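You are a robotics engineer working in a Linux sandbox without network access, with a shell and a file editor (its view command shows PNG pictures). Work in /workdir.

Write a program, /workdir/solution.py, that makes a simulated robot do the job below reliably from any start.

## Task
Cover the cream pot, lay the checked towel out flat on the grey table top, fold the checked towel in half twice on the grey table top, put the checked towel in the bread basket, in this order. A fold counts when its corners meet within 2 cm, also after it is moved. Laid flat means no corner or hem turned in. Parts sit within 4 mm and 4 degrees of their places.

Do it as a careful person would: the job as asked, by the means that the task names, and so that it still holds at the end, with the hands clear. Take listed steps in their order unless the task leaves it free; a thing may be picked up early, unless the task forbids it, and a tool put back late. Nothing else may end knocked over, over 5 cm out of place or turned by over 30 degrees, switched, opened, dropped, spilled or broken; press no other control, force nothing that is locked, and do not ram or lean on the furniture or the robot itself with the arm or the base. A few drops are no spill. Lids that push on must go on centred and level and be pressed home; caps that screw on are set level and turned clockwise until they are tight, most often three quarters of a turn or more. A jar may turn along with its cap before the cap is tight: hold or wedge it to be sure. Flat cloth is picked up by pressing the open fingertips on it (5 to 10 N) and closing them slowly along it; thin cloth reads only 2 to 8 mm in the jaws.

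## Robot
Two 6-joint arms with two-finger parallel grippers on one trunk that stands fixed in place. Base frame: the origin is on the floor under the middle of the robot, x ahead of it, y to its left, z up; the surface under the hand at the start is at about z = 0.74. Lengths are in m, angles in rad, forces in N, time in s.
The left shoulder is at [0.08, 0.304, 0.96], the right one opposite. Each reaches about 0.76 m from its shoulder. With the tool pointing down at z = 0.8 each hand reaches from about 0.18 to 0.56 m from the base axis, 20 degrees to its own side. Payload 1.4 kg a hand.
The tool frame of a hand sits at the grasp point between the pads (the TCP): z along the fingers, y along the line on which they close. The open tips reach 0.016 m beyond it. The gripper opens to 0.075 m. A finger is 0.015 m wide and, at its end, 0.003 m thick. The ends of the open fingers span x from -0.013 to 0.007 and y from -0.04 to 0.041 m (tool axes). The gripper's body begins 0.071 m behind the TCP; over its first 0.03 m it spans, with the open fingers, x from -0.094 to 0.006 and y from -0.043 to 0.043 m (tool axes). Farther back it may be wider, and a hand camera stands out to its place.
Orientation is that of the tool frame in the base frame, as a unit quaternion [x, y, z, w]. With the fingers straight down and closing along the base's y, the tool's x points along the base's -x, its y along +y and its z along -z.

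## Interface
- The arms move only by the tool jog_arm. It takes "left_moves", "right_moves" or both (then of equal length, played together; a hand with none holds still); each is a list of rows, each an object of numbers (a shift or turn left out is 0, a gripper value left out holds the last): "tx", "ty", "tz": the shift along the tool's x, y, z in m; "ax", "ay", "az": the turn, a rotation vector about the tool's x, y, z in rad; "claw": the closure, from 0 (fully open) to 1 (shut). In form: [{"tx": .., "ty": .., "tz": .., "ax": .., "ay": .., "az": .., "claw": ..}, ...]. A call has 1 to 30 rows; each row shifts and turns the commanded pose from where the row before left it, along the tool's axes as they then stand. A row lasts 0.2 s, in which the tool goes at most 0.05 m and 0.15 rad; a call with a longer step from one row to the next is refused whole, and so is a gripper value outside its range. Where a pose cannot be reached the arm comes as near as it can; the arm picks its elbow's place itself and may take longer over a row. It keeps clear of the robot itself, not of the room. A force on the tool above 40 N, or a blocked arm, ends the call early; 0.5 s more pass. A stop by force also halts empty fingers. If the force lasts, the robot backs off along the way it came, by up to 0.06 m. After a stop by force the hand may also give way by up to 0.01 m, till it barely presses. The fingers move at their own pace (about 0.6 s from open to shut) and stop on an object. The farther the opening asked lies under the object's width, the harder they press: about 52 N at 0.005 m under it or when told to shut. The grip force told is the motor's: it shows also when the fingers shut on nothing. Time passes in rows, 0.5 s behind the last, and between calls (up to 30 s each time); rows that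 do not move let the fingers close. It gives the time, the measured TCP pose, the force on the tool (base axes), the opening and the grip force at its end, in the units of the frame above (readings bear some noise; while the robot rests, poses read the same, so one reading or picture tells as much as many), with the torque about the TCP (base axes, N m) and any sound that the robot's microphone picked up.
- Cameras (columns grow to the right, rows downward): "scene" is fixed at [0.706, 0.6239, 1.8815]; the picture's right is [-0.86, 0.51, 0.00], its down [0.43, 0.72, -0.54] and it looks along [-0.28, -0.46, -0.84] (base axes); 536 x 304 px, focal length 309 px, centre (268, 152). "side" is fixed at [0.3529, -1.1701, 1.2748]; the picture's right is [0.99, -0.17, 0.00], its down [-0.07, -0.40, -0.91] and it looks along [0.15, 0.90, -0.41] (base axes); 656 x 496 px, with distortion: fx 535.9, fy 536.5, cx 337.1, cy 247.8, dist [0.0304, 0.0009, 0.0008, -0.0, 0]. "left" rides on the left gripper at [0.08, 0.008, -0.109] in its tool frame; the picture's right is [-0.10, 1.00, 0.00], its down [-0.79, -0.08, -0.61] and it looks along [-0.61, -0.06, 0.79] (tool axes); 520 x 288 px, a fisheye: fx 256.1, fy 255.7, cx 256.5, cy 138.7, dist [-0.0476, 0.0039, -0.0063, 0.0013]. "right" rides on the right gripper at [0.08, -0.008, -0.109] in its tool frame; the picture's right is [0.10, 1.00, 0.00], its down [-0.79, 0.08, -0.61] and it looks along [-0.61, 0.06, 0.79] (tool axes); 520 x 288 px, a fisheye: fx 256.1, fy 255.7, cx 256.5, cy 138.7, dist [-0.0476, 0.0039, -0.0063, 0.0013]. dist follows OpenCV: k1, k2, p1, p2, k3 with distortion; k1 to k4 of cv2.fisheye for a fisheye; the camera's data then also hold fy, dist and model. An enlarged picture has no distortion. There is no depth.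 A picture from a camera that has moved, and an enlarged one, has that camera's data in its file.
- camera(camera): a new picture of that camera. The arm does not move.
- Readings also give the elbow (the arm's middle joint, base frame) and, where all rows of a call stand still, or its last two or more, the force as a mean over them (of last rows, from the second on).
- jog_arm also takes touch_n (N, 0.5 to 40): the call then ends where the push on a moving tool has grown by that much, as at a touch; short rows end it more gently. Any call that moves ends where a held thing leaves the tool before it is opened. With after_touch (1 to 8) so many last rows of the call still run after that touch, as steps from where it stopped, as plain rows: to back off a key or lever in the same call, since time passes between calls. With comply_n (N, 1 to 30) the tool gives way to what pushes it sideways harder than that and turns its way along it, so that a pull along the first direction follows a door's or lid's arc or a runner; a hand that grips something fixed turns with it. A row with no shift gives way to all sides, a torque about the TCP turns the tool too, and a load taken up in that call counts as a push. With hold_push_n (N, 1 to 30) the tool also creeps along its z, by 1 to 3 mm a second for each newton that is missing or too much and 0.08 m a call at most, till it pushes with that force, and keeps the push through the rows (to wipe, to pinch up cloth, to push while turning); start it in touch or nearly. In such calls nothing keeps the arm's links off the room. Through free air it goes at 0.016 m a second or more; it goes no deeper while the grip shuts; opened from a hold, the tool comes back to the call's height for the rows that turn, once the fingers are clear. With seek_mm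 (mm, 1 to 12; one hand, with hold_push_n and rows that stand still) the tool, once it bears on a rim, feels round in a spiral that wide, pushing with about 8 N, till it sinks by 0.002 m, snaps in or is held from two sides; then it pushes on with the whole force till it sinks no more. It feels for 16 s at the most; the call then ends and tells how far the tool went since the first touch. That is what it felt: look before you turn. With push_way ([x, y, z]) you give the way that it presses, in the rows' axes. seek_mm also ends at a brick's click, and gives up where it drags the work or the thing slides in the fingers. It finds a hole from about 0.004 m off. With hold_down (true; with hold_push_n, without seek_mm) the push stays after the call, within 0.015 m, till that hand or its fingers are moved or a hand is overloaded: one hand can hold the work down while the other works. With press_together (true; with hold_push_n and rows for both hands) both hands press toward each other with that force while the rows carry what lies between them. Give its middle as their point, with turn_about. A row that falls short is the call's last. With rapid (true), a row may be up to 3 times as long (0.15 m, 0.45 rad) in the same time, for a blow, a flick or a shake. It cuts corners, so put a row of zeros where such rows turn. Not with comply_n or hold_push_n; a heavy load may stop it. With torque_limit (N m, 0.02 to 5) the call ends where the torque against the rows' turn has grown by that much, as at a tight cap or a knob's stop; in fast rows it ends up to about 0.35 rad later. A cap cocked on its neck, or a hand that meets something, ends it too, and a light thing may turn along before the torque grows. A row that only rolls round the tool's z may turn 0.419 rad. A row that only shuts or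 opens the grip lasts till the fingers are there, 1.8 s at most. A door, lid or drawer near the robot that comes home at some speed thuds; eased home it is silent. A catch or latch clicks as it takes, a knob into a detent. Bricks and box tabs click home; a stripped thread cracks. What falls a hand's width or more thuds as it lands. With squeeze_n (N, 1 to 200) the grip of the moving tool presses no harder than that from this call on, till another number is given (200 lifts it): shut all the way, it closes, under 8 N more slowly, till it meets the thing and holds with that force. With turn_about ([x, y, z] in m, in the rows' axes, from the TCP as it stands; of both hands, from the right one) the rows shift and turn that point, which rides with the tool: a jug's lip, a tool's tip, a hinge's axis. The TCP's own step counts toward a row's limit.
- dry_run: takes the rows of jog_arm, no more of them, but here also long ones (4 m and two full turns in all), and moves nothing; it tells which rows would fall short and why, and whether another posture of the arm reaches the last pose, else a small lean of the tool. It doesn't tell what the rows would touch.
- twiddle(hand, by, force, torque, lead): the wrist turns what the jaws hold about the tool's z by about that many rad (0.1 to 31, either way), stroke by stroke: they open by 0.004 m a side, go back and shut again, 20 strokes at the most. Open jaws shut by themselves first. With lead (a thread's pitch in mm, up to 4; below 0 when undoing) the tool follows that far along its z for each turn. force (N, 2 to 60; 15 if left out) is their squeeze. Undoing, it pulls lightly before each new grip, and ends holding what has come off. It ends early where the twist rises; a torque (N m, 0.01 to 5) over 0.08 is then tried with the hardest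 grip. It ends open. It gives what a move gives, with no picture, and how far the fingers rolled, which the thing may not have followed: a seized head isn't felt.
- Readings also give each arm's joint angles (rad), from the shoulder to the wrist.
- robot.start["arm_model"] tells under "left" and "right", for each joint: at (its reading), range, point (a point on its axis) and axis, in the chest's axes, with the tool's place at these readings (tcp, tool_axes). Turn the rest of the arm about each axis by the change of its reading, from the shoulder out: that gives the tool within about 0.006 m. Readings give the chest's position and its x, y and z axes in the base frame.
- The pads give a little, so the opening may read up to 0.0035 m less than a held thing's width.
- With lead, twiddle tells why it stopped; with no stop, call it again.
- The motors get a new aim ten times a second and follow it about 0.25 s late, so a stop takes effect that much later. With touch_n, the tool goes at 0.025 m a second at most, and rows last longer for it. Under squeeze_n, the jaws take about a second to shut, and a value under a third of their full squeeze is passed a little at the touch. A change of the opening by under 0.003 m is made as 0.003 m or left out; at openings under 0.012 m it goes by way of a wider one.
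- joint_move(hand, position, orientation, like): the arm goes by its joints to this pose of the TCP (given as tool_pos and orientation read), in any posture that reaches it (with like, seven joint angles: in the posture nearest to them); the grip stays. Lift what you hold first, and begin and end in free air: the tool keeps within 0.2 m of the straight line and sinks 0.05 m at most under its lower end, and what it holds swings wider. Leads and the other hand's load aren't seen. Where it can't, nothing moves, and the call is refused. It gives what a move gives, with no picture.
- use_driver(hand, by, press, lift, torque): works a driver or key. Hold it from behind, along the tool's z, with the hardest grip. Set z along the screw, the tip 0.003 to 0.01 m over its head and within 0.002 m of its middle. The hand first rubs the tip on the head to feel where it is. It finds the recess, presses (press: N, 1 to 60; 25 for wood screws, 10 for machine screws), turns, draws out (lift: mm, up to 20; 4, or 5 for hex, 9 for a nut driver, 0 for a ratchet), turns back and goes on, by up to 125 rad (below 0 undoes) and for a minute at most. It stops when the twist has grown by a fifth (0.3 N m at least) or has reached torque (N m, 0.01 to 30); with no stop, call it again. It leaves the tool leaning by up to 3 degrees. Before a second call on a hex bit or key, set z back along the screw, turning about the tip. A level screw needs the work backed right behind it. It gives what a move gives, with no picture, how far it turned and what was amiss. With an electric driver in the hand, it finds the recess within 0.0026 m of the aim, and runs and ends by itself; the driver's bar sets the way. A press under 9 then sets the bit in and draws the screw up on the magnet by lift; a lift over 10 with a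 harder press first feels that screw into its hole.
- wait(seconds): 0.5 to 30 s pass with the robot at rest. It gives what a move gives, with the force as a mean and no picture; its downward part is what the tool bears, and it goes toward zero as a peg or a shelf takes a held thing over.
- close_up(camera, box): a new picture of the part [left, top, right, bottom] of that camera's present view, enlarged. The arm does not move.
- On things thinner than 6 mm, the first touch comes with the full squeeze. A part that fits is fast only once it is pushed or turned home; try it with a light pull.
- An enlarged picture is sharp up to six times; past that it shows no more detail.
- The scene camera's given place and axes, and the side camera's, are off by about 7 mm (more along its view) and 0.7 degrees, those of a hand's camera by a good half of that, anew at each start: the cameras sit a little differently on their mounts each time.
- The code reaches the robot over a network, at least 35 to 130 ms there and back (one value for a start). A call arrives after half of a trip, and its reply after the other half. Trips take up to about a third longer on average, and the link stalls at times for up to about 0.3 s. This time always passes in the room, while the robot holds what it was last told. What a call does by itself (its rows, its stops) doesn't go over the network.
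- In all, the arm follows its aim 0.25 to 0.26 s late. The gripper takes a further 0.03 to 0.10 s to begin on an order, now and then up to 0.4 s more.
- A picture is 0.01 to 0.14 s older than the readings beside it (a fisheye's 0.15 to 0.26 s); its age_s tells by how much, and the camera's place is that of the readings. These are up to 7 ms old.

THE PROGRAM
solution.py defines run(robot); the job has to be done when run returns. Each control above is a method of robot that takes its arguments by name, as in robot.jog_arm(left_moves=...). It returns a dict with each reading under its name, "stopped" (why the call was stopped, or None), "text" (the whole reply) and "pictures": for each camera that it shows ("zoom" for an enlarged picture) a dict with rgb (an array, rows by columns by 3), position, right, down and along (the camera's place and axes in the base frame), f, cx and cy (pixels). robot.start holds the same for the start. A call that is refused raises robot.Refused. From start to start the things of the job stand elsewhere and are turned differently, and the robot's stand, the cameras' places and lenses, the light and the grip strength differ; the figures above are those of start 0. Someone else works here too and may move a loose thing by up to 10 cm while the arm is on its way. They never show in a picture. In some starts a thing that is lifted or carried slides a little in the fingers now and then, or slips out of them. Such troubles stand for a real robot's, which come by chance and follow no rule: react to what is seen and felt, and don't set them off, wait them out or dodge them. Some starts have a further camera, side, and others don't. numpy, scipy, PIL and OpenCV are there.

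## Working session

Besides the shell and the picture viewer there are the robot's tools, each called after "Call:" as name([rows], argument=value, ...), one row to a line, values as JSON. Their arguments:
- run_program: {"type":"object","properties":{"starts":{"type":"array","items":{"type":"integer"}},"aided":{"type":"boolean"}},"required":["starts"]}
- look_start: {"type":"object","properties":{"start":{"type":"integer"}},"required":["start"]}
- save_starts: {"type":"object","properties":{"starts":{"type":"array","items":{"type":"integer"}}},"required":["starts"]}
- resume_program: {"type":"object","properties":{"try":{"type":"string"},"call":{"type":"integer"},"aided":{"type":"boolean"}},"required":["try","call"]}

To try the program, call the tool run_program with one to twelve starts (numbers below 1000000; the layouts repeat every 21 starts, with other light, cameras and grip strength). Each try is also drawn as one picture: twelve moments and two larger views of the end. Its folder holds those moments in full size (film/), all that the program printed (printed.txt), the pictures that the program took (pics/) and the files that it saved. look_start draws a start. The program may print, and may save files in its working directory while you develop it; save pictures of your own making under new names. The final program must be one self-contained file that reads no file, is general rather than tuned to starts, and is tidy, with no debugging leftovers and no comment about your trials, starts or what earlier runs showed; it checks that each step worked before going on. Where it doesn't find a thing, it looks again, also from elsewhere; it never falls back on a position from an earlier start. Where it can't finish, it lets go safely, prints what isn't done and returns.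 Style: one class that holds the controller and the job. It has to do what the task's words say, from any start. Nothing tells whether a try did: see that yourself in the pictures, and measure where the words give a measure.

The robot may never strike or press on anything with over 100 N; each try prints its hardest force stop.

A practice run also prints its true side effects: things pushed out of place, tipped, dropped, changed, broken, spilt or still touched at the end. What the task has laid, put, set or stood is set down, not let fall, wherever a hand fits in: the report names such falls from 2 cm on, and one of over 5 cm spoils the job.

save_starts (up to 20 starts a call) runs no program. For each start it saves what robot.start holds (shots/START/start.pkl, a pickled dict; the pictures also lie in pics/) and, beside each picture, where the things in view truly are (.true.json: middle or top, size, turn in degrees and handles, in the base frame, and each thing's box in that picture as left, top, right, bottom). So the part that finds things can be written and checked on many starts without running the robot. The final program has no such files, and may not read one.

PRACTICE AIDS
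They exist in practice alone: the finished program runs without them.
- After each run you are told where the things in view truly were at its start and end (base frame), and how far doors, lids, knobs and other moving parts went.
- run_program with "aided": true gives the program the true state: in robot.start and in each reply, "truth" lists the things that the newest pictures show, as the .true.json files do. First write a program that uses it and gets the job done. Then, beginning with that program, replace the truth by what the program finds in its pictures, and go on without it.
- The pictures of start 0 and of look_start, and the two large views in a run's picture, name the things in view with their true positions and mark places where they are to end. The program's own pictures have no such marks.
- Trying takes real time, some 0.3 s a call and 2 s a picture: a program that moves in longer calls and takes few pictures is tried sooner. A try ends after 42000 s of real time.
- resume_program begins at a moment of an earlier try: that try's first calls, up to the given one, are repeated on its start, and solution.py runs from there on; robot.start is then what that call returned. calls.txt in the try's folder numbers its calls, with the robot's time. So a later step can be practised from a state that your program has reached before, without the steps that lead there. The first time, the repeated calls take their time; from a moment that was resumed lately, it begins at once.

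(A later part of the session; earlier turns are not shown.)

```bash
cd /workdir && cat src/00_head.py && cat src/10_motion.py
```

```text
"""Cover the cream pot, lay the towel out flat, fold it twice and put it in the bread basket.

A place of a hand is six numbers: x, y, z of its fingertips, the heading (the way its camera
faces, seen from above) and the lean of the fingers toward that heading and to the left of it.
"""
import contextlib
import itertools
from types import SimpleNamespace

import cv2
import numpy as np
from scipy import ndimage
from scipy.optimize import least_squares
from scipy.spatial.transform import Rotation

HANDS = ("left", "right")
OTHER = {"left": "right", "right": "left"}
SIDE = {"left": 1.0, "right": -1.0}
UP = np.array([0.0, 0.0, 1.0])
STEPS = ("cover the pot", "lay the towel flat", "fold it twice", "put it in the basket")
SETBACKS = (RuntimeError, ValueError, IndexError, cv2.error)
LAST_RESTART, TIME_LIMIT = 900, 1350

# The robot.
SHOULDER = {"left": np.array([0.06, 0.3, 0.96]), "right": np.array([0.06, -0.3, 0.96])}
SHOULDER_OUT, UPPER_ARM, FOREARM, FOREARM_BEND, WRIST = 0.02, 0.264, 0.2522, 0.2402, 0.074
WRIST_TO_TCP = np.array([0.044, 0.0, 0.1663])
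JOINT_LOW = np.array([-2.4, -1.4, 0.78, -1.42, -1.4, -1.95])
JOINT_HIGH = np.array([2.4, 1.95, 2.95, 1.42, 1.4, 1.95])
POINTING_DOWN = np.diag([-1.0, 1.0, -1.0])
FULL_OPENING = 0.075
FINGERTIP = np.array([0.003, 0.0, 0.016])
BULGES = np.array([[0.085, 0.0, -0.16], [0.085, 0.0, -0.11], [0.0, 0.06, -0.055], [0.0, -0.06, -0.055], [-0.044, 0.0, -0.24],
                   [-0.094, 0.03, -0.071], [-0.094, -0.03, -0.071]])
UNDERSIDE = np.array([[x, y, z] for x, z in ((-0.094, -0.071), (-0.06, -0.065), (-0.03, -0.025), (0.0, -0.071), (0.1, -0.11))
                      for y in (-0.04, 0.0, 0.04)])
TRUNK_FRONT, TRUNK_TOP = 0.19, 0.93
WIDE_BOX = [90, 0, 430, 200]
FINGER_PEAKS = np.array([[0.0055, -0.0397, 0.016], [0.0055, 0.0397, 0.016]])

# The things.
TABLE_Z = 0.74
TOWEL_LONG, TOWEL_SHORT, CHECK = 0.47, 0.33, 0.0394
INSET, CREASE_BITE = 0.021, 0.05
HEAP_HANG, CORNER_HANG, HEM_HANG, DIAGONAL_HANG = 0.41, 0.555, 0.3, 0.22
LEAST_SPAN, HEM_SPAN, WIDEST_HEM, DIAGONAL_SPAN = 0.37, 0.445, 0.465, 0.55
BASKET_HALF, BASKET_TOP = np.array([0.1525, 0.1175]), 0.785
TABLE_HALF, BOARD_HALF = np.array([0.345, 0.595]), np.array([0.047, 0.095])
SIGNS = np.array([[1, 1], [1, -1], [-1, -1], [-1, 1]])

# The pot and its lid: rings of (radius, height) from where the two meet. A pose is x, y, z and two tilts.
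POT = ((0.0365, -0.05), (0.037, -0.002), (0.036, 0.0))
LID = ((0.029, -0.007), (0.037, 0.0005), (0.0368, 0.0025), (0.011, 0.027), (0.0085, 0.03))
LID_ON_POT = POT[:1] + LID[1:]
LID_IN_HAND = ((0.011, 0.03), (0.0305, -0.007), *LID[1:3])
POT_RIM, KNOB = 0.803, 0.023

# The map of the table: a grid of points in the base frame.
CELL = 0.002
GRID = np.stack(np.meshgrid(np.arange(0, 1, CELL), np.arange(-1, 1, CELL), indexing="ij"), -1)


def turn(vector):
    """Rotation matrix of a rotation vector."""
    return cv2.Rodrigues(np.asarray(vector, float))[0]


def turn_between(first, second):
    """Rotation vector, in the axes of the first orientation, that leads to the second."""
    return Rotation.from_matrix(first.T @ second).as_rotvec()


def norm(vectors):
    return np.linalg.norm(vectors, axis=-1)


def unit(vectors):
    return vectors / (norm(vectors)[..., None] + 1e-12)


def bearing(vector):
    return np.arctan2(vector[1], vector[0])


def way(angle):
    return np.array([np.cos(angle), np.sin(angle)])


def wrap(angle):
    return (angle + np.pi) % (2 * np.pi) - np.pi


def at_height(points, z):
    points = np.asarray(points, float)[..., :2]
    return np.concatenate([points, np.full(points.shape[:-1] + (1,), z)], -1)


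def across(vector):
    return np.array([-vector[1], vector[0]])


def place_at(point, height, heading, lean=0.0, cant=0.0):
    """The place at some height over a point of the table."""
    return np.r_[point[:2], TABLE_Z + height, heading, lean, cant]


def slanted(point, height, heading, slant):
    """The place at which the fingers slant by so much along the base's x and y."""
    return place_at(point, height, heading, *(slant @ np.c_[way(heading), across(way(heading))]))


def shifted(place, step=(0, 0), rise=0.0):
    return place + np.r_[step, rise, 0, 0, 0]


def rolled(place, angle):
    """A place without cant, rolled about its heading."""
    heading, lean = place[3:5]
    return np.r_[place[:3], heading - lean * np.tan(angle / 2), lean * np.cos(angle) / np.sinc(angle / np.pi), angle]


def axes_at(place):
    return turn(place[3] * UP) @ turn([place[5], -place[4], 0]) @ POINTING_DOWN


def outside(pose, half, points):
    """How far points lie outside a rectangle with this middle and turn, seen from above."""
    return (abs((points[..., :2] - pose[:2]) @ np.c_[way(pose[2]), across(way(pose[2]))]) - half).max(-1)


def round_body(shape, pose):
    """Points on the rings of a round thing."""
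    ring = way(np.linspace(0, 2 * np.pi, 48, endpoint=False)).T
    return pose[:3] + np.array([at_height(radius * ring, z) for radius, z in shape]) @ turn([*pose[3:], 0]).T


def silhouette(view, points):
    """The pixels of a view that a convex thing with these points covers."""
    pixels = project(view, points).reshape(-1, 2).clip(-3000, 3000).astype(np.int32)
    return cv2.fillConvexPoly(np.zeros(view["rgb"].shape[:2], np.uint8), cv2.convexHull(pixels), 1) > 0


def disc(radius):
    """A round window on the map."""
    return cv2.getStructuringElement(cv2.MORPH_ELLIPSE, (2 * round(radius / CELL) + 1,) * 2)


def on_map(values, points):
    return ndimage.map_coordinates(values, np.moveaxis((points - GRID[0, 0]) / CELL, -1, 0), order=0)


def tool_pose(hand, joints):
    """Forward kinematics: position and axes of the tool."""
    swing, shoulder, elbow, pitch, sideways, roll = joints
    slopes = np.array([shoulder, shoulder + elbow - FOREARM_BEND, shoulder + elbow + pitch])
    links = np.array([UPPER_ARM, FOREARM, WRIST])
    plane = turn(swing * UP)
    axes = plane @ turn([0, slopes[2], 0]) @ turn([-sideways, 0, 0]) @ turn(roll * UP)
    wrist = plane @ [SHOULDER_OUT + links @ np.sin(slopes), 0, links @ np.cos(slopes)]
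    return SHOULDER[hand] + wrist + axes @ WRIST_TO_TCP, axes


def joint_angles(hand, position, axes):
    """Inverse kinematics; beyond its reach the arm comes out straight."""
    wrist = position - axes @ WRIST_TO_TCP - SHOULDER[hand]
    swing = bearing(wrist)
    local = turn(-swing * UP) @ axes
    slope = np.arctan2(local[0, 2], local[2, 2]) % (2 * np.pi)
    unrolled = np.array([np.cos(slope), 0, -np.sin(slope)]) @ local
    out = np.hypot(*wrist[:2]) - SHOULDER_OUT - WRIST * np.sin(slope)
    high = wrist[2] - WRIST * np.cos(slope)
    bend = np.arccos(np.clip((out**2 + high**2 - UPPER_ARM**2 - FOREARM**2) / (2 * UPPER_ARM * FOREARM), -1, 1))
    shoulder = np.arctan2(out, high) - np.arctan2(FOREARM * np.sin(bend), UPPER_ARM + FOREARM * np.cos(bend))
    elbow = bend + FOREARM_BEND
    return np.array([swing, shoulder, elbow, slope - shoulder - elbow,
                     np.arcsin(np.clip(local[1, 2], -1, 1)), -bearing(unrolled)])


def project(view, points):
    """Pixels at which points of the room appear in a view; points behind it land far outside."""
    x, y, z = np.moveaxis((np.asarray(points, float) - view["position"]) @ view["axes"], -1, 0)
    if view.get("model") == "fisheye":
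        radius = np.hypot(x, y) + 1e-9
        angle = np.minimum(np.arctan2(radius, z), 1.4)
        scale = angle * np.polyval([*view["dist"][::-1], 1], angle**2) / radius
    else:
        scale = 1 / np.maximum(z, 1e-3)
    return np.stack([view["cx"] + view["f"] * x * scale, view["cy"] + view.get("fy", view["f"]) * y * scale], -1) - 0.5


def sight_lines(view, pixels):
    """Unit directions, in the camera's axes, in which pixels look."""
    flat = (np.asarray(pixels, float) + 0.5 - [view["cx"], view["cy"]]) / [view["f"], view.get("fy", view["f"])]
    radius = norm(flat)[..., None]
    angle = np.arctan(radius)
    if view.get("model") == "fisheye":
        for _ in range(8):
            angle = radius / np.polyval([*view["dist"][::-1], 1], angle**2)
    return np.concatenate([unit(flat) * np.sin(angle), np.cos(angle)], -1)


class TowelJob:
    """The controller of both arms and the job that it does with them."""

    def __init__(self, robot):
        self.robot = robot
        self.state, self.done = robot.start, 0
        self.joint_error = {hand: np.zeros(6) for hand in HANDS}
        self.base_error = {hand: np.zeros(3) for hand in HANDS}
        self.aimed = {hand: self.reading(hand) for hand in HANDS}
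        self.place = {hand: np.r_[position + axes @ FINGERTIP, bearing(-axes[:, 0]), 0, 0]
                      for hand, (position, axes) in self.aimed.items()}
        self.table_middle, self.table_turn, self.centre, self.lane = None, 0.0, 0.0, 0.0
        self.pot = self.lid = self.basket = self.basket_edge = self.board = self.board_edge = None
        self.told_mount, self.mount, self.backward, self.floor = {}, {}, {}, {}
        for hand, (position, axes) in self.aimed.items():
            picture = robot.start["pictures"][hand]
            self.told_mount[hand] = self.mount[hand] = (
                (picture["position"] - position) @ axes,
                axes.T @ np.c_[picture["right"], picture["down"], picture["along"]])

    def reading(self, hand):
        return (np.array(self.state[hand + "_tool_pos"]),
                Rotation.from_quat(self.state[hand + "_orientation"]).as_matrix())

    def opening(self, hand):
        return self.state[hand + "_grip_width"]

    def corrected(self, hand, position, axes, sign=1):
        """The true pose for a reading of the tool or, with sign -1, the reading for a true pose."""
        shift = self.base_error[hand]
        joints = joint_angles(hand, position - shift * (sign < 0), axes)
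        moved, axes = tool_pose(hand, joints + sign * self.joint_error[hand])
        return position + moved - tool_pose(hand, joints)[0] + sign * shift, axes

    def pose(self, hand):
        return self.corrected(hand, *self.reading(hand))

    def fingertips(self, hand):
        position, axes = self.pose(hand)
        return position + axes @ FINGERTIP

    def in_reach(self, hand, point, axes):
        """Whether the fingertips can be at a point with the joints in range and the hand clear of things."""
        position = point - axes @ FINGERTIP - self.base_error[hand]
        joints = joint_angles(hand, position, axes) - self.joint_error[hand]
        bulges = position + BULGES @ axes.T
        underside = np.maximum(point, [-9, -9, TABLE_Z]) + (UNDERSIDE - FINGERTIP) @ axes.T
        return bool((joints > JOINT_LOW).all() and (joints < JOINT_HIGH).all()
                    and (bulges[:, 0] + np.maximum(bulges[:, 2] - TRUNK_TOP, 0) > TRUNK_FRONT).all()
                    and (underside[:, 2] > self.skyline(underside)).all())

    def skyline(self, points):
        """How high the covered pot and the basket's rim stand at some points, with a margin."""
        heights = np.zeros(len(points))
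        if self.pot is not None and self.covered():
            heights = np.interp(norm(points[:, :2] - self.pot[:2]), [0.025, 0.05, 0.07], [0.845, 0.822, 0.7])
        if self.basket is not None:
            heights = np.maximum(heights, (abs(self.off_basket(points)) < 0.02) * (BASKET_TOP + 0.005))
        return heights

    def off_basket(self, points):
        return outside(self.basket, BASKET_HALF, points)

    def orientation(self, hand, place, slack=2.0):
        """The tool's axes at a place, tilted by up to slack outward or toward the trunk as the reach needs."""
        axes = axes_at(place)
        outward = np.r_[way(bearing(place[:2] - SHOULDER[hand][:2]) - np.pi / 2), 0]
        for extra in np.arange(0, slack + 0.01, 0.025):
            for tilted in (turn(outward * extra) @ axes, turn([0, min(extra, 0.8), 0]) @ axes):
                if self.in_reach(hand, place[:3], tilted):
                    return tilted
        return None

    def tilt_needed(self, hand, place):
        axes = self.orientation(hand, place)
        return np.inf if axes is None else np.arccos(np.clip(-axes[2, 2], -1, 1))

    def command(self, hand, place):
        """The reading of the tool that puts the hand at a place or, too near the trunk, a little ahead of it."""
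        for ahead in np.arange(6) * 0.01:
            axes = self.orientation(hand, shifted(place, (ahead, 0)))
            if axes is not None:
                return self.corrected(hand, place[:3] + [ahead, 0, 0] - axes @ FINGERTIP, axes, -1)
        raise RuntimeError(f"the {hand} hand cannot reach {place[:3].round(2)}")

    def move(self, routes, pace=0.048, claw=None, rest=0, **options):
        """Take one or both hands, in step, along lists of places."""
        routes = {hand: np.vstack([self.place[hand], route]) for hand, route in routes.items()}
        legs = np.diff(list(routes.values()), axis=1)
        counts = np.maximum(norm(legs[..., :3]) / pace, norm(legs[..., 3:]) / max(0.135, 2.8 * pace)).max(0).astype(int) + 1
        marks = np.concatenate([leg + np.arange(1, count + 1) / count for leg, count in enumerate(counts)])
        paths = {}
        for hand, route in routes.items():
            places = np.array([np.interp(marks, range(len(route)), column) for column in route.T]).T
            paths[hand] = [self.command(hand, place) for place in places]
            paths[hand] += paths[hand][-1:] * rest
        for hand, route in routes.items():
            self.place[hand] = route[-1].copy()
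        self.follow(paths, claw, **options)

    def follow(self, paths, claw=None, **options):
        """Send poses, in terms of the readings, as rows; claw is one closure or one for each pose."""
        count = len(next(iter(paths.values())))
        claws = [None] * count if claw is None else np.broadcast_to(claw, count)
        rows, stride = {hand: [] for hand in paths}, 3 if options.get("rapid") else 1
        for index in range(count):
            steps = {hand: (path[index][0] - self.aimed[hand][0], turn_between(self.aimed[hand][1], path[index][1]))
                     for hand, path in paths.items()}
            parts = int(max(max(norm(shift) / 0.0498, norm(spin) / 0.148) for shift, spin in steps.values()) / stride) + 1
            for hand, (shift, spin) in steps.items():
                for part in range(parts):
                    step = np.r_[shift @ self.aimed[hand][1] @ turn(spin * part / parts), spin] / parts
                    row = dict(zip(("tx", "ty", "tz", "ax", "ay", "az"), step.round(6).tolist()))
                    rows[hand].append(row if claws[index] is None else {**row, "claw": float(claws[index])})
                self.aimed[hand] = paths[hand][index]
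        for first in range(0, len(rows[hand]), 30):
            self.state = self.robot.jog_arm(**{hand + "_moves": rows[hand][first:first + 30] for hand in rows}, **options)
            if self.state["stopped"] or "out of reach" in self.state["text"]:
                for hand in paths:
                    self.take_stock(hand)
                raise RuntimeError(f"a move fell short ({self.state['stopped'] or 'out of reach'})")
        for hand in paths:
            if self.place[hand][2] > TABLE_Z:
                self.track(hand)

    def take_stock(self, hand):
        """Start anew from where a hand has come to rest."""
        axes = self.pose(hand)[1]
        tilt = unit(np.cross(-UP, axes[:, 2])) * np.arccos(np.clip(-axes[2, 2], -1, 1))
        outward = bearing(self.fingertips(hand)[:2] - SHOULDER[hand][:2])
        heading = outward + wrap(bearing(-turn(-tilt) @ axes[:, 0]) - outward)
        self.aimed[hand] = self.reading(hand)
        self.place[hand] = np.r_[self.fingertips(hand), heading, -tilt[:2] @ across(way(heading)), tilt[:2] @ way(heading)]

    def track(self, hand):
        """Draw the believed command toward the reading: sag and pressing set the two apart unseen."""
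        position, axes = self.reading(hand)
        shift, spin = self.aimed[hand][0] - position, turn_between(axes, self.aimed[hand][1])
        self.aimed[hand] = (position + np.clip(0.8 * shift, -0.005, 0.005), axes @ turn(np.clip(0.8 * spin, -0.02, 0.02)))

    def settle(self, hands, within=0.002, tries=3):
        """Make up for the joints' friction till the hands are at their places."""
        for _ in range(tries):
            paths = {}
            for hand in hands:
                wanted, (position, axes) = self.command(hand, self.place[hand]), self.reading(hand)
                if norm(wanted[0] - position) > within:
                    paths[hand] = [(self.aimed[hand][0] + wanted[0] - position,
                                    wanted[1] @ axes.T @ self.aimed[hand][1])] * 2
            if not paths:
                return
            self.follow(paths)

    def nudge(self, steps, pace=0.012, **options):
        """Shift hands by a step each in short rows, keeping what settling has made up."""
        shares = np.linspace(0, 1, int(max(map(norm, steps.values())) / pace) + 2)[1:]
        paths = {}
        for hand, step in steps.items():
            position, axes = self.aimed[hand]
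            self.place[hand][:3] += step
            paths[hand] = [(position + share * step, axes) for share in shares]
        self.follow(paths, **options)

    def lift(self, hands, height, **options):
        self.move({hand: [shifted(self.place[hand], rise=height)] for hand in hands}, **options)

    def grip(self, hands, width):
        """Set the jaws, also where the arm falls short of its pose."""
        with contextlib.suppress(RuntimeError):
            self.follow({hand: [self.aimed[hand]] for hand in hands}, 1 - width / FULL_OPENING)

    def spot(self, ahead, aside):
        """A point on the table, measured from its middle away from the robot and to the left."""
        return self.table_middle + ahead * way(self.table_turn) + aside * across(way(self.table_turn))

    def on_table(self, points):
        """The reverse of spot."""
        return (points[..., :2] - self.table_middle) @ np.c_[way(self.table_turn), across(way(self.table_turn))]

    def abreast(self, x):
        """How far ahead of the table's middle a point lies that is x ahead of the robot."""
        return self.on_table(np.array([x, 0.0]))[0]

    def station(self, hand, ahead, aside, height, heading=None, lean=0.0):
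        """A place over the table. The hand faces away from its shoulder or, as far as the wrist rolls, a given way."""
        point = self.spot(ahead, aside)
        outward = bearing(point - SHOULDER[hand][:2])
        roll = 0 if heading is None else np.clip(self.table_turn + heading - outward, -1.65, 1.65)
        return place_at(point, height, outward + roll, lean)

    def park(self, hand):
        """Take an empty hand up and out of the other's way."""
        aside = place_at([0.3, 0.42 * SIDE[hand]], 0.28, 0.3 * SIDE[hand], 0.2)
        if norm(self.place[hand] - aside) > 0.001:
            self.move({hand: [self.raised(hand), aside]}, claw=0)

    def raised(self, hand):
        """The place over a hand at which it is clear of everything on the table."""
        return shifted(self.place[hand], rise=max(TABLE_Z + 0.13 - self.place[hand][2], 0))
```

```bash
cd /workdir && OMP_NUM_THREADS=1 python3 tmp/rounds.py 068 | cut -c1-900; ls runs | tail -15; ls runs/068_start182
```

```text
168 layout 0 =0.246@71 
  87s  s.50 s.38 toward =0.59@137 
  215s  s.58 U s.43 toward =0.603@219 
  375s 0.39FFT s.39 toward =0.48@248 
  430s 0.63TFT 0.39FFF s.35 s.45 s.37 toward =0.236@308 
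  548s  s.54 o [363] !a move fell short (out of reach) =0.352@378 
  691s  s.58 o s.43 toward =0.795@445 
  823s 1.02FTF 0.4TTF s.43 toward =0.768@474 
  869s 0.97TTF 0.7FFT s.42 toward =0.716@503 
  918s 0.82TFT 0.44FFF s.42 toward =0.582@532 
  970s 0.59TTF s.43 toward =0.692@561 
  1018s 0.71TTT 0.3FFF s.42 away =0.901@590 
  1075s 0.89FTF 0.69TFT slide =0.876@602 
  1095s 1.01TTT slide =1.003@614 
  [614] FLAT m{L5.7,R-1.0} m{L-4.1} m{L4.4} m{L-3.7} 
  [658] FOLDED 0.527 [14.9 17.4] m{R-4.9} m{R-3.2} 
  [705] FOLDED 0.269 [12.1 38.5] [705] !the corners of the fold do not meet 
   it twice, put it in the basket (the corners of the fold do not meet).
169 layout 1 [42] !lid a move fell short (stopped in row 4 (left hand): the held thing left the tool; the co [55] !lid the lid is not where it was [73] !lid a move fell short (stopped in row 5 (left hand): the held thing left the tool; the co [86] !lid the lid is not where it was =0.224@168 
  215s  s.54 U s.23 s.40 s.37 toward =0.3@280 
  446s  s.55 o s.46 toward =0.393@348 
  588s  s.56 o s.43 toward =0.218@399 
  694s  s.43 s.36 s.43 s.33 s.44 s.38 toward =0.469@531 
  970s  s.37 s.35 s.36 s.47 s.36 s.58 o s.41 toward =0.771@663 
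  1260s 0.76TFF s.42 toward =0.715@693 
  1311s 0.89TFT s.43 toward =0.85@723 
  at, fold it twice, put it in the basket (the towel does not lie flat).
170 layout 2 =0.219@69 
  88s  s.58 o s.42 toward =0.775@136 
  211s 1.03TTT [147] !the towel is not in view =0.732@157 
  248s 0.84TFF s.42 toward =0.697@187 
  304s 0.98TTT 0.6FFT s.42 away =1.003@217 
  [217] FLAT m{L0.7,R-1.1} 
  [242] FOLDED 0.529 [ 9.4 13.6] m{R-1.6} 
  [283] FOLDED 0.262 [11.3  9.3] scooped 0.0031 
  [305] FOLDED 0.281 [17.1 17.8] basket -0.019 0.86 
  The job is done.
172 layout 4 =0.23@72 
  92s  s.48 s.44 toward =0.597@138 
  215s 0.66TFF 0.58TFF s.43 toward =0.739@167 
  266s 1.04TTT s.42 away =1.014@196 
  [196] FLAT m{L-1.4,R-0.2} 
  [220] FOLDED 0.518 [ 9.2 11.8] m{R3.7} m{R-0.9} 
  [263] FOLDED 0.27 [11.2 97.6] [263] !the corners of the fold do not meet =0.271@280 
  439s  s.36 s.57 U s.46 s.57 U s.44 toward =0.727@418 
  719s 1.03TTT 0.32FFF s.43 away =0.971@447 
  771s 1.03FTF 0.69TFT slide =0.996@459 
  [459] FLAT m{L-0.9,R-1.5} 
  [483] FOLDED 0.517 [ 8.6 11.4] m{R4.9} m{R-0.9} 
  [526] FOLDED 0.365 [ 76.4 123.4] [526] !the corners of the fold do not meet =0.366@543 
  916s  s.58 o s.41 toward =0.733@593 
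  1011s 0.88TTT s.42 away =0.921@623 
  1063s 0.87TTT 0.76FTT s.42 away =0.895@652 
  1113s 0.75TFT 0.63FFT s.43 toward =0.734@681 
  1164s 0.88TFT 0.71FFF s.43 toward =0.562@709 
  1211s 0.93TFT s.42 toward =0.751@737 
  1258s 0.88TFF 0.62FFT s.43 toward =0.769@766 
  1305s 1.01TTT 0.79FFF s.44 away =0.903@796 
  at, fold it twice, put it in the basket (the towel does not lie flat).
174 layout 6 =0.24@72 
  90s  s.55 U s.33 s.50 s.38 toward =0.728@186 
  310s 0.58TFT s.44 toward =0.745@216 
  359s 1.03TTF 0.67FFT s.44 toward =0.781@244 
  413s 0.71TFT 0.68FFF slide =0.66@256 
  432s 0.75TFT s.42 toward =0.776@285 
  485s 0.97TTF 0.45FFT s.44 toward =0.783@315 
  533s 0.93TFT 0.5FTF slide =0.748@327 
  551s 0.92TFT slide =0.823@339 
  569s 0.9TFT slide =0.908@351 
  587s 0.93TTT slide =0.88@363 
  605s 0.92TFT 0.85FTF s.42 toward =0.839@392 
  657s 0.89TFT slide =0.769@404 
  675s 0.95TTT s.43 away =0.928@432 
  724s 0.74FTT 0.69TFT slide =0.971@444 
  742s 0.9TFT 0.82FTF slide =0.994@456 
  [456] FLAT m{L-6.0,R-1.9} m{L1.8} 
  [488] FOLDED 0.53 [11. 12.] m{R4.5} m{R-1.0} 
  [533] FOLDED 0.259 [17.4  3.1] scooped 0.0031 
  [555] FOLDED 0.285 [17.4 18. ] basket -0.018 0.88 
  The job is done.
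176 layout 8 =0.216@69 
  90s  [100] !the corner is not where it was =0.286@115 
  186s  [154] !the towel has slipped from the jaws =0.166@169 
  295s  s.55 o s.39 toward =0.77@244 
  433s 0.99TTT s.42 away =1.021@273 
  [273] FLAT m{L-3.3,R2.6} 
  [298] FOLDED 0.523 [ 6.5 18. ] m{R1.4} 
  [335] FOLDED 0.265 [10.7 10.7] scooped 0.0031 
  [357] FOLDED 0.283 [13.7 18.3] basket -0.021 0.88 
  The job is done.
180 layout 12 =0.245@70 
  86s  s.56 o s.42 toward =0.748@137 
  209s 1.02TTF 0.46FFT [155] !the towel has slipped from the jaws =0.375@170 
  267s 0.4TFF s.41 toward =0.309@205 
  328s  s.51 s.44 toward =0.278@270 
  449s  s.42 s.41 toward =0.385@343 
  587s  s.54 o s.41 toward =0.799@393 
  694s 1.0TTT 0.67FFT slide =0.698@405 
  712s 1.04TTT 0.83FFT slide =0.827@417 
  730s 0.95TTT 0.86FFT slide =0.818@429 
  749s 0.98TTT 0.91FFT slide =0.831@441 
  767s 0.96TTT 0.87FFT s.42 away =0.99@484 
  838s 1.08FTF 0.69TFT s.42 toward =0.734@514 
  887s 0.94TTT s.42 away =0.992@543 
  [543] FLAT m{L-4.2,R-0.1} m{L-4.3} m{L-1.4} 
  [578] FOLDED 0.518 [11. 12.] m{R-0.6} 
  [613] FOLDED 0.26 [15.5  5.7] scooped 0.003 
  [635] FOLDED 0.278 [12.7 17.7] basket -0.017 0.88 
  The job is done.
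182 layout 14 =0.296@76 
  92s  [104] !the towel has slipped from the jaws =0.185@113 
  159s  s.55 o s.41 toward =0.431@179 
  291s  s.57 U s.42 toward =0.782@258 
  435s 0.72TTF s.42 toward =0.782@288 
  490s 0.9TTT 0.87FFF slide 
   flat, fold it twice, put it in the basket (the towel is not in view).
183 layout 15 =0.232@72 
  90s  s.50 s.42 toward =0.571@137 
  223s 0.88TFF s.43 toward =0.737@165 
  272s 0.99TTT 0.57FFF s.43 away =0.858@193 
  318s 0.94TTT slide =0.784@205 
  338s 1.02TTT slide =1.033@217 
  [217] FLAT m{L-4.9,R-2.6} m{L-6.5} m{L3.9} m{L-2.3} 
  [259] FOLDED 0.521 [10.2  7.7] m{R2.6} 
  [298] FOLDED 0.246 [10.8 -4.8] scooped 0.0 [311] !the towel has slipped from the jaws =0.236@327 
  525s  [343] !a move fell short (out of reach) =0.158@358 
  593s  s.54 U s.42 toward =0.652@438 
  743s 1.03TTT 0.52FFF s.43 away =0.866@467 
  794s 0.89TTT slide =0.899@479 
  814s 1.04TTT slide =0.976@491 
  832s 1.03TTT s.42 away =0.825@520 
  887s 0.78TTT slide =0.854@532 
  907s 0.97TTT slide =0.955@544 
  925s 1.02TTT s.43 away =0.9@572 
  971s 0.94TTT 0.54TFT s.42 toward =0.696@601 
  1027s 1.08TTF s.42 toward =0.775@636 
  1084s 1.02TTT s.42 away =0.868@665 
  1135s 0.84TTT s.41 away =0.838@694 
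  1183s 0.84TTT slide =0.782@706 
  1202s 0.98TTT slide =0.979@718 
  1220s 1.01TTT [748] !the jaws do not catch the corner =0.954@758 
  1276s 0.71TFT [788] !the jaws do not catch the corner =0.944@798 
  1332s  s.42 s.43 toward =0.281@866 
  at, fold it twice, put it in the basket (the towel does not lie flat).
185 layout 17 =0.194@70 
  95s  s.49 s.36 s.49 s.31 s.49 s.31 s.49 s.30 s.48 s.31 s.48 s.31 [270] !the towel does not open =0.287@285 
  573s  s.32 s.35 s.58 U s.44 toward =0.646@396 
  812s 1.01TTT 0.57TFT s.43 away =0.989@425 
  [425] FLAT m{L0.4,R-0.4} 
  [449] FOLDED 0.505 [ 8.5 14. ] m{R-2.2} 
  [486] FOLDED 0.26 [13.9  8.1] scooped 0.0031 
  [508] FOLDED 0.282 [26.1 20.1] [508] !the corners of the fold do not meet 
  Not done: put it in the basket (the corners of the fold do not meet).
186 layout 18 =0.237@73 
  97s  s.55 o s.41 toward =0.592@139 
  235s 0.42TFF s.43 toward =0.64@168 
  283s 0.96TTT s.42 away =0.927@197 
  337s 0.92TTT slide =0.958@209 
  356s 0.99TTT slide =0.942@221 
  376s 1.01TTT slide =1.0@233 
  [233] FLAT m{L-1.6,R-3.8} m{R-1.2} 
  [265] FOLDED 0.517 [ 8.2 13.1] m{R3.4} 
  [301] FOLDED 0.259 [17.5 11.1] scooped 0.0018 
  [323] FOLDED 0.279 [22.9 27.6] [323] !the corners of the fold do not meet =0.276@347 
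  594s  s.46 [393] !the towel lies out of reach =0.947@403 
  707s 0.9TTF s.41 toward =0.696@432 
  762s 0.82FFF s.42 toward =0.464@460 
  813s 0.35TFT s.40 toward =0.722@488 
  862s 1.03TTF s.42 toward =0.734@517 
  910s 0.89TFT 0.39FFF s.42 toward =0.762@545 
  964s 0.81TFF 0.6FFT s.43 toward =0.788@574 
  1014s 0.75TFT 0.5FFT s.42 toward =0.752@603 
  1068s 0.72FFT s.40 toward =0.462@632 
  1120s  s.54 U s.37 toward =0.669@695 
  1238s 0.6TTF s.42 away =0.872@724 
  1288s 0.95FTT 0.49TFF slide =0.863@736 
  1309s 1.06TTF 0.6TFF slide =0.984@748 
  [748] FLAT m{L-5.3,R1.8} m{L1.2} 
  [778] FOLDED 0.534 [13.2 10.5] m{R3.3} [798] !the towel has slipped from the jaws 
   it twice, put it in the basket (the towel has slipped from the jaws).
188 layout 20 =0.269@73 
  93s  s.54 U s.43 toward =0.726@153 
  256s 0.67TFF 0.44TFT s.43 toward =0.736@182 
  310s 1.0TTF 0.45FFF  s.44 toward =0.724@212 
  359s 0.73TFT 0.73FFT s.43 toward =0.762@241 
  409s 1.04TTF s.43 toward =0.708@270 
  458s 0.72TFT 0.56TFT s.43 toward =0.758@298 
  508s 1.05TTF s.44 away =0.994@328 
  561s 0.78TFF slide =1.043@340 
  579s 0.86TFF 0.72FFT slide =1.043@352 
  [352] FLAT m{L0.5,R-2.2} 
  [377] FOLDED 0.541 [15.5 10.4] m{R-1.3} 
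  [414] FOLDED 0.273 [14.2 18.9] scooped 0.0031 
  [436] FOLDED 0.291 [15. 27.] basket -0.017 0.88 
  The job is done.
067_start161
067_start165
067_start166
068_start168
068_start169
068_start170
068_start172
068_start174
068_start176
068_start180
068_start182
068_start183
068_start185
068_start186
068_start188
calls.txt
film
film.png
job.pkl
log.pkl
out.txt
pics
printed.txt
solution.py
```

```bash
cd /workdir && tail -n 22 runs/068_start182/out.txt | cut -c1-420; tail -n 8 runs/068_start182/printed.txt | cut -c1-500; cat tmp/p4.py
```

```text
[247 420s 3527r] stretched 0.429
[247 420s 3527r] LAY 0.429 toward
[248 423s 3549r] hanging
[250 426s 3565r] setting left right
[258 435s 3599r] laid
[258 435s 3600r] flat? 0.782 [-0.007  0.068  0.026  0.131] [0.056 0.019 0.012 0.018] [-0.065 -0.016 -0.278 -0.261]
[258 435s 3600r] ROUND 0.78 [(np.float64(0.72), np.True_, np.True_, np.False_)] [np.float64(-0.08), np.float64(0.58), np.float64(0.4)]
[260 440s 3611r] corner right [0.55  0.054] -1.09
[266 451s 3666r] pinched {'right': 0.0023}
[269 456s 3715r] corner left [0.534 0.486] 0.71
[275 468s 3869r] pinched {'left': 0.0023}
[277 474s 3937r] stretched 0.426
[277 474s 3937r] LAY 0.426 toward
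[278 477s 3972r] hanging
[280 480s 3998r] setting left right
[288 490s 4047r] laid
[288 490s 4047r] flat? 0.782 [-0.003  0.084  0.005  0.082] [0.005 0.014 0.012 0.01 ] [-0.045 -0.07  -0.316 -0.293]
[288 490s 4047r] ROUND 0.78 [(np.float64(0.9), np.True_, np.True_, np.True_), (np.float64(0.87), np.False_, np.False_, np.False_)] [np.float64(0.62), np.float64(0.12), np.float64(0.74), np.float64(0.7)]
[288 490s 4047r] slide {'left': (array([ 0.241,  0.476,  0.74 , -0.051, -0.15 ,  0.   ]), array([-0.091,  0.007])), 'right': (array([ 0.25 ,  0.052,  0.74 , -0.051, -0.2  ,  0.   ]), array([-0.089,  0.004]))}
[293 501s 4111r] dragged {'left': (array([-0.098,  0.012,  0.003]), [4.6, -0.1, 13.3]), 'right': (array([-0.091,  0.011,  0.003]), [3.9, 0.4, 11.4])}
Not done: lay the towel flat, fold it twice, put it in the basket (the towel is not in view).
[312 528s 4302r] end
import sys; sys.path.insert(0,'.')
from dev import *
ims=[]; cols=int(sys.argv[2])
for a in sys.argv[3:]:
    s,ii=a.split(':'); J,V,L=any_job(f'{sys.argv[1]}_start{s}')
    for i in ii.split(','):
        try:
            t,C=towel_at(J,V,L,int(i)); ims.append(label(show_towel(t,pts=C),f'{s}:{i} a={t.area:.2f}'))
        except RuntimeError as e: print(s,i,e)
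mont(ims,'tmp/m.png',cols,1560//cols)
```

View /workdir/runs/068_start182/film.png

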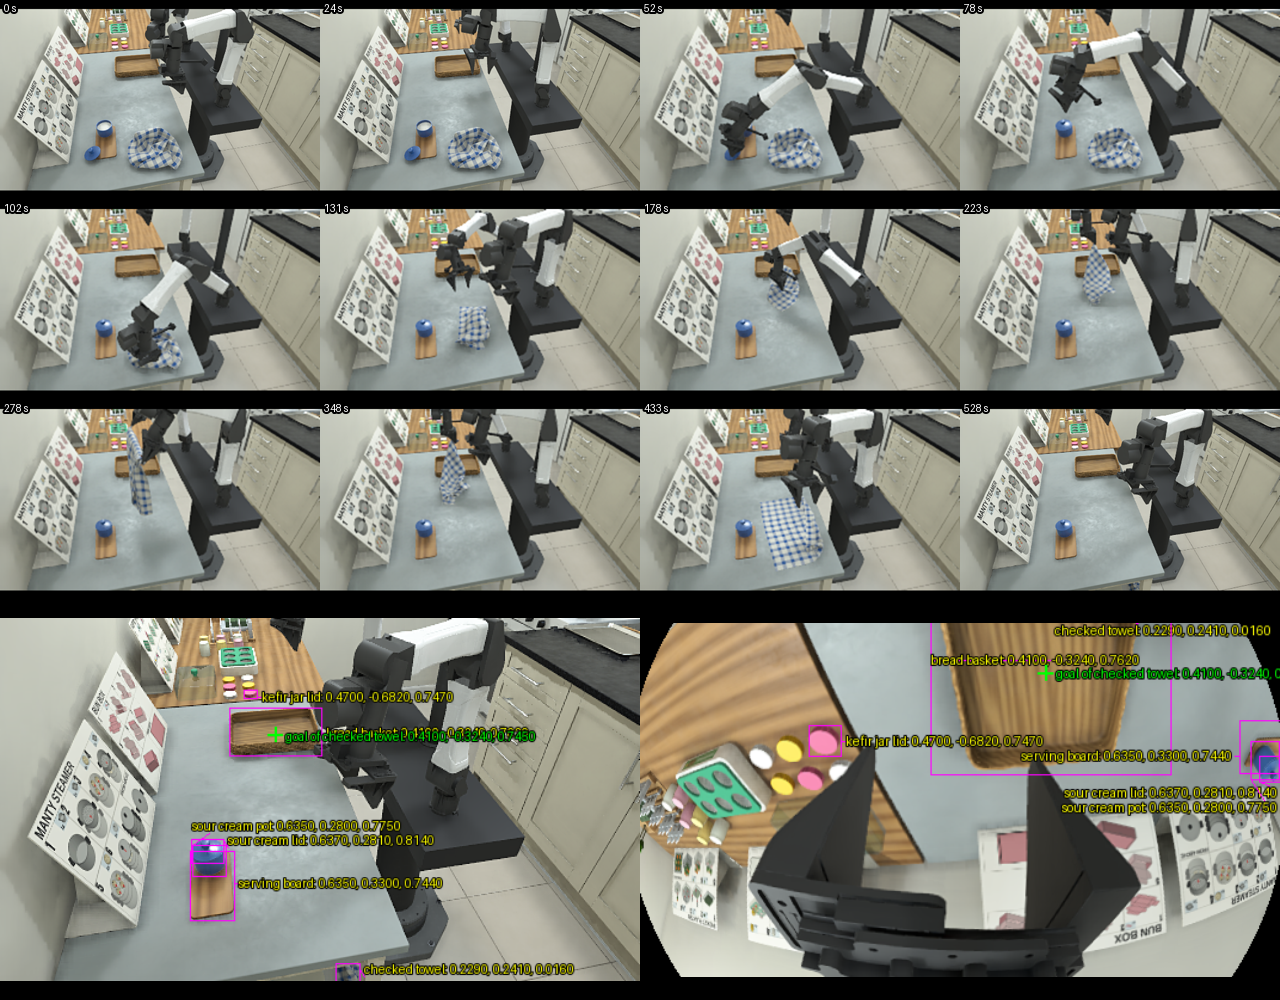

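```bash
cd /workdir && export OMP_NUM_THREADS=1 && python3 tmp/p4.py 068 4 172:196,220,263,483,526 168:614,658,705 183:217,259,298 186:233,265,301,748,778 && cat src/devtail.py tmp/u.py
```

```text
# ======== development harness
import pickle, sys, time, traceback
np.set_printoptions(precision=3, suppress=True, linewidth=200)
class Logged:
    def __init__(s, robot):
        s._r = robot; s.start = robot.start; s.Refused = robot.Refused; s.log = [('start', {}, robot.start)]; s.th = {}; s.t0 = time.time(); s.t = 0
        s.note(robot.start)
    def note(s, r):
        for t in r.get('truth', []): s.th[t['name']] = t
        s.t = r.get('time_s', s.t)
    def __getattr__(s, n):
        def f(**k):
            try: r = getattr(s._r, n)(**k)
            except s.Refused as e:
                s.say('REFUSED', n, list(k), str(e)[:200])
                raise
                k.pop('push_way')
                try: r = getattr(s._r, n)(**k)
                except s.Refused: k.pop('hold_push_n'); r = getattr(s._r, n)(**k)
            s.log.append((n, k, r)); s.note(r)
            odd = [q + ': ' + str(v)[:150] for q, v in r.items() if 'reach' in q or q == 'stopped' and v or 'sound' in q or 'heard' in q]
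            if odd: s.say('!!', *odd)
            return r
        return f
    def say(s, *a): print('[%d %.0fs %.0fr]' % (len(s.log) - 1, s.t, time.time() - s.t0), *a, flush=True)
    def towel(s, tag=''):
        t = s.th.get('checked towel')
        if t: s.say(tag, 'towel', np.array(t['own_corners']).tolist(), t['lies_open'], t['top_z']); return np.array(t['own_corners'])
def dev_zoom(J, cam, P, rad):
    if cam not in J.robot.start.get('pictures', {}): v = J.look(cam)
    else: v = J.view_of(cam, J.robot.start['pictures'][cam])
    H, W = v['rgb'].shape[:2]; u = project(v, P); d = rad * v['f'] / norm(np.array(P) - v['position']); u = np.clip(u, 5, [W - 5, H - 5])
    return J.look(cam, [int(max(0, u[0] - d)), int(max(0, u[1] - d)), int(min(W, u[0] + d)), int(min(H, u[1] + d))])
def packed(log):
    pack = lambda p: {**p, 'rgb': cv2.imencode('.jpg', p['rgb'][..., ::-1], [cv2.IMWRITE_JPEG_QUALITY, 96, cv2.IMWRITE_JPEG_SAMPLING_FACTOR, cv2.IMWRITE_JPEG_SAMPLING_FACTOR_444])[1].tobytes()}
    return [(n, k, {**r, 'pictures': {c: pack(p) for c, p in r.get('pictures', {}).items()}}) for n, k, r in log]
def run(robot):
    out = sys.stdout; sys.stdout = open('out.txt', 'w'); R = Logged(robot)
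    try: experiment(R)
    except Exception: traceback.print_exc(file=sys.stdout); print(traceback.format_exc()[-80:], file=out)
    finally: R.say('end'); sys.stdout.close(); sys.stdout = out; pickle.dump(packed(R.log), open('log.pkl', 'wb'))
KEYS='joint_error base_error mount table_middle table_turn pot lid basket basket_edge board board_edge centre lane'.split()
def experiment(R):
    J=TowelJob(R)
    def note(*a):
        if a[0]=='COVERED': pickle.dump({k:getattr(J,k) for k in KEYS},open('job.pkl','wb'))
        if a[0]=='folded': a=('FOLDED',round(a[1].area,3),(a[2]*1000).round(1))
        R.say(*a)
    J.note=note
    J.run()
```

View /workdir/tmp/m.png

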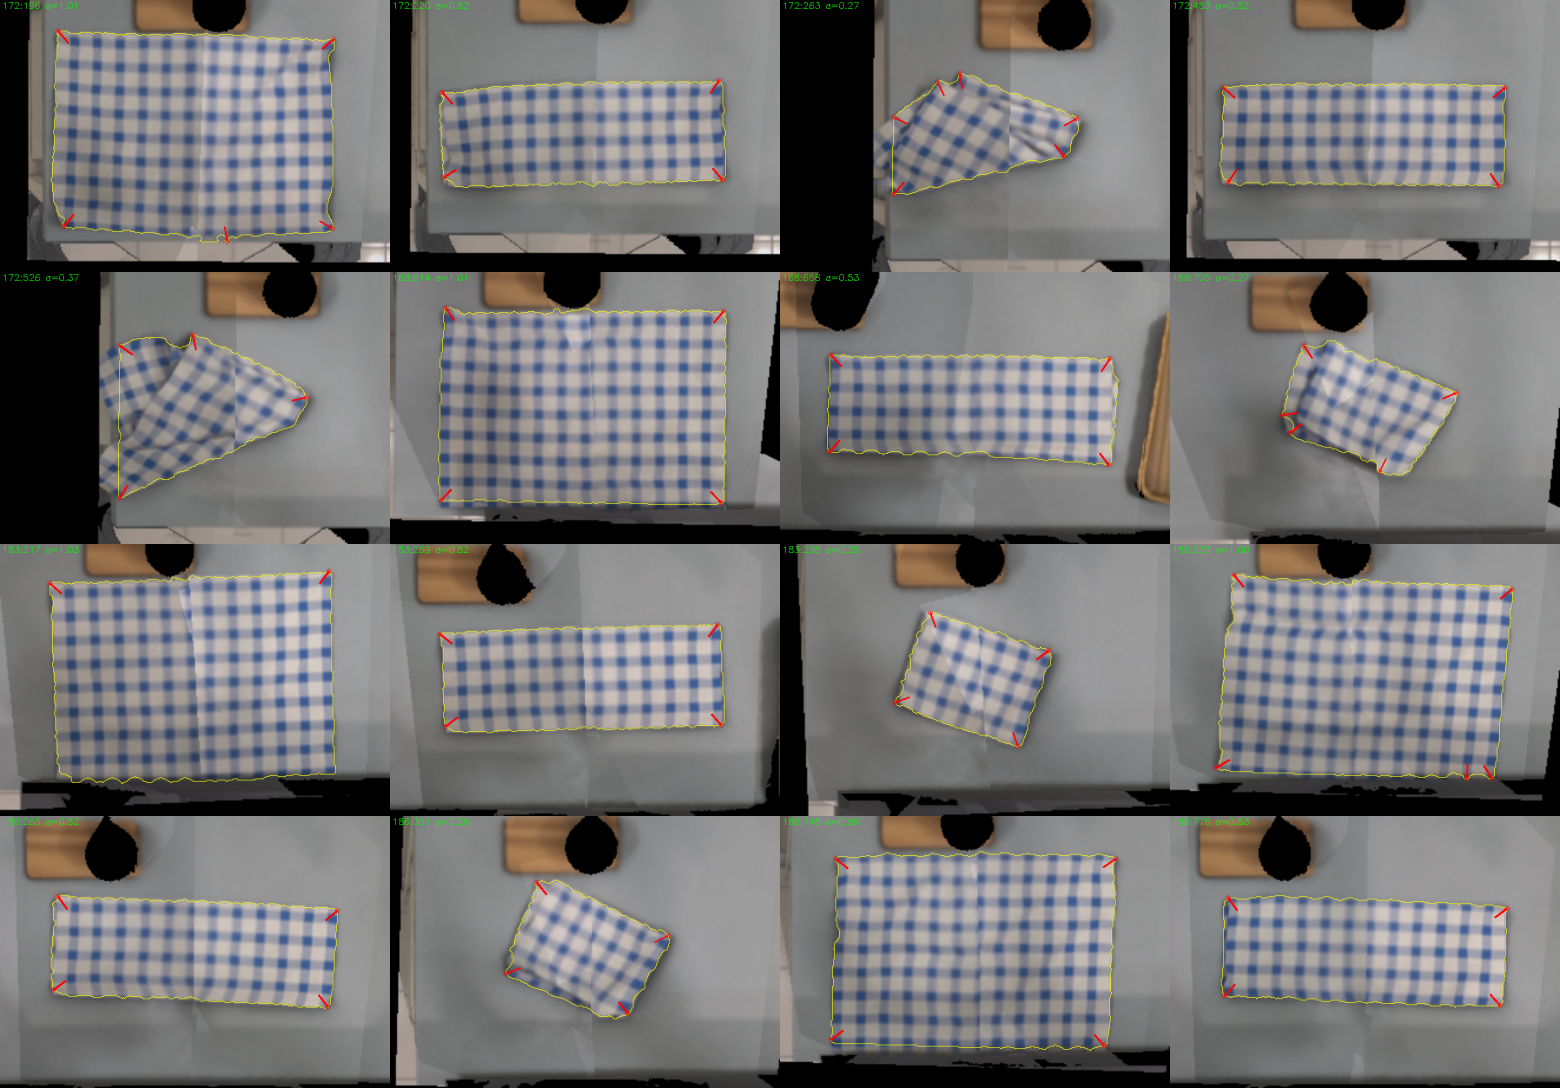

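```bash
cd /workdir && for s in 172 168 176 170 174 180 183 185 186 188; do echo == $s; grep -E "hem \[|gripped|pinched \{'right': 0.00[4-9]|!!" runs/068_start$s/out.txt | grep -E "hem \[|gripped" | cut -c1-260; done; sed -n '/\[220 /,/\[263 /p' runs/068_start172/out.txt | cut -c1-220
```

```text
== 172
[239 375s 3123r] hem [-16. -22.] [-4.002  6.553] [ 0.418 -0.036  0.74   0.023  0.05   0.   ] {'left': np.float64(-0.0014419221550954209), 'right': np.float64(0.001608404134773811)}
[246 383s 3197r] shot2 gripped 0.0019
[504 854s 6975r] hem [-12. -13.] [-9.369  7.915] [ 0.424 -0.045  0.74  -0.006  0.1    0.   ] {'left': np.float64(-0.0011999686986752245), 'right': np.float64(0.0018338906859803883)}
[509 859s 7010r] shot2 gripped 0.0021
== 168
[681 1202s 9304r] hem [-23. -15.] [-11.596   9.835] [ 0.42   0.06   0.74  -0.046  0.     0.   ] {'left': np.float64(-0.0059740108563201), 'right': np.float64(-0.0013024589685981525)}
[688 1210s 9364r] shot2 gripped 0.0037
== 176
[314 549s 4559r] hem [-10. -11.] [-5.396 10.15 ] [ 0.416 -0.041  0.74  -0.007  0.15   0.   ] {'left': np.float64(-0.0036583900239997025), 'right': np.float64(-0.0009250451411494387)}
[320 556s 4621r] shot2 gripped 0.0037
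== 170
[258 424s 3218r] hem [ -7. -15.] [-7.157 10.061] [0.462 0.053 0.74  0.014 0.    0.   ] {'left': np.float64(-0.0025746013413243674), 'right': np.float64(0.0030518325040381766)}
[265 432s 3286r] shot2 gripped 0.0031
== 174
[509 837s 6450r] hem [-12. -14.] [-8.193 11.84 ] [0.452 0.077 0.74  0.    0.    0.   ] {'left': np.float64(0.0001576622663118643), 'right': np.float64(0.0073132987634899616)}
[515 844s 6498r] shot2 gripped 0.0041
== 180
[591 1011s 7741r] hem [-8. -8.] [-4.537 12.086] [0.424 0.049 0.74  0.    0.    0.   ] {'left': np.float64(0.0015379885227366774), 'right': np.float64(0.002249919953847046)}
[596 1017s 7778r] shot2 gripped 0.0033
== 183
[275 439s 3512r] hem [-9. -9.] [-7.617  6.45 ] [0.422 0.047 0.74  0.022 0.    0.   ] {'left': np.float64(0.004388570707739903), 'right': np.float64(0.003959742335030048)}
[281 445s 3562r] shot2 gripped 0.0032
== 185
[464 922s 7859r] hem [-11. -12.] [-7.96 16.21] [ 0.458  0.05   0.74  -0.016  0.05   0.   ] {'left': np.float64(-0.00225715098779955), 'right': np.float64(0.003986032636111747)}
[469 928s 7902r] shot2 gripped 0.0035
== 186
[277 468s 3489r] hem [-14. -15.] [-10.134   9.122] [ 0.429  0.042  0.74  -0.047  0.     0.   ] {'left': np.float64(0.0030325403948676666), 'right': np.float64(0.002411460125701037)}
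[284 476s 3550r] shot2 gripped 0.0032
[791 1399s 9901r] hem [-13. -15.] [-9.67  4.89] [ 0.431  0.046  0.74  -0.04   0.     0.   ] {'left': np.float64(0.003402953029957856), 'right': np.float64(0.00203891996672656)}
[798 1408s 10079r] shot2 gripped 0.0
== 188
[392 663s 4986r] hem [-14. -11.] [-8.654 13.237] [ 0.458  0.049  0.74  -0.007  0.     0.   ] {'left': np.float64(0.000428678318720066), 'right': np.float64(0.0013700732920531866)}
[397 670s 5040r] shot2 gripped 0.0036
[220 348s 2958r] FOLDED 0.518 [ 9.2 11.8]
[220 348s 2958r] aim [0, 1, -1, -1, -1, -2, -2]
[227 359s 2986r] misses {'right': np.float64(3.7)}
[232 363s 3008r] misses {'right': np.float64(-0.9)}
[235 368s 3057r] pinched {'right': 0.0021}
[235 368s 3057r] ridge right
[237 371s 3091r] shot2 aside
[239 375s 3123r] hem [-16. -22.] [-4.002  6.553] [ 0.418 -0.036  0.74   0.023  0.05   0.   ] {'left': np.float64(-0.0014419221550954209), 'right': np.float64(0.001608404134773811)}
[245 381s 3181r] ridge left
[246 383s 3197r] shot2 gripped 0.0019
[248 388s 3242r] shot2 tilted
[249 389s 3251r] setting right
[253 396s 3311r] shot2 hangs
[254 403s 3365r] shot2 drawn
[255 404s 3372r] setting left
[263 413s 3408r] FOLDED 0.27 [11.2 97.6]
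```

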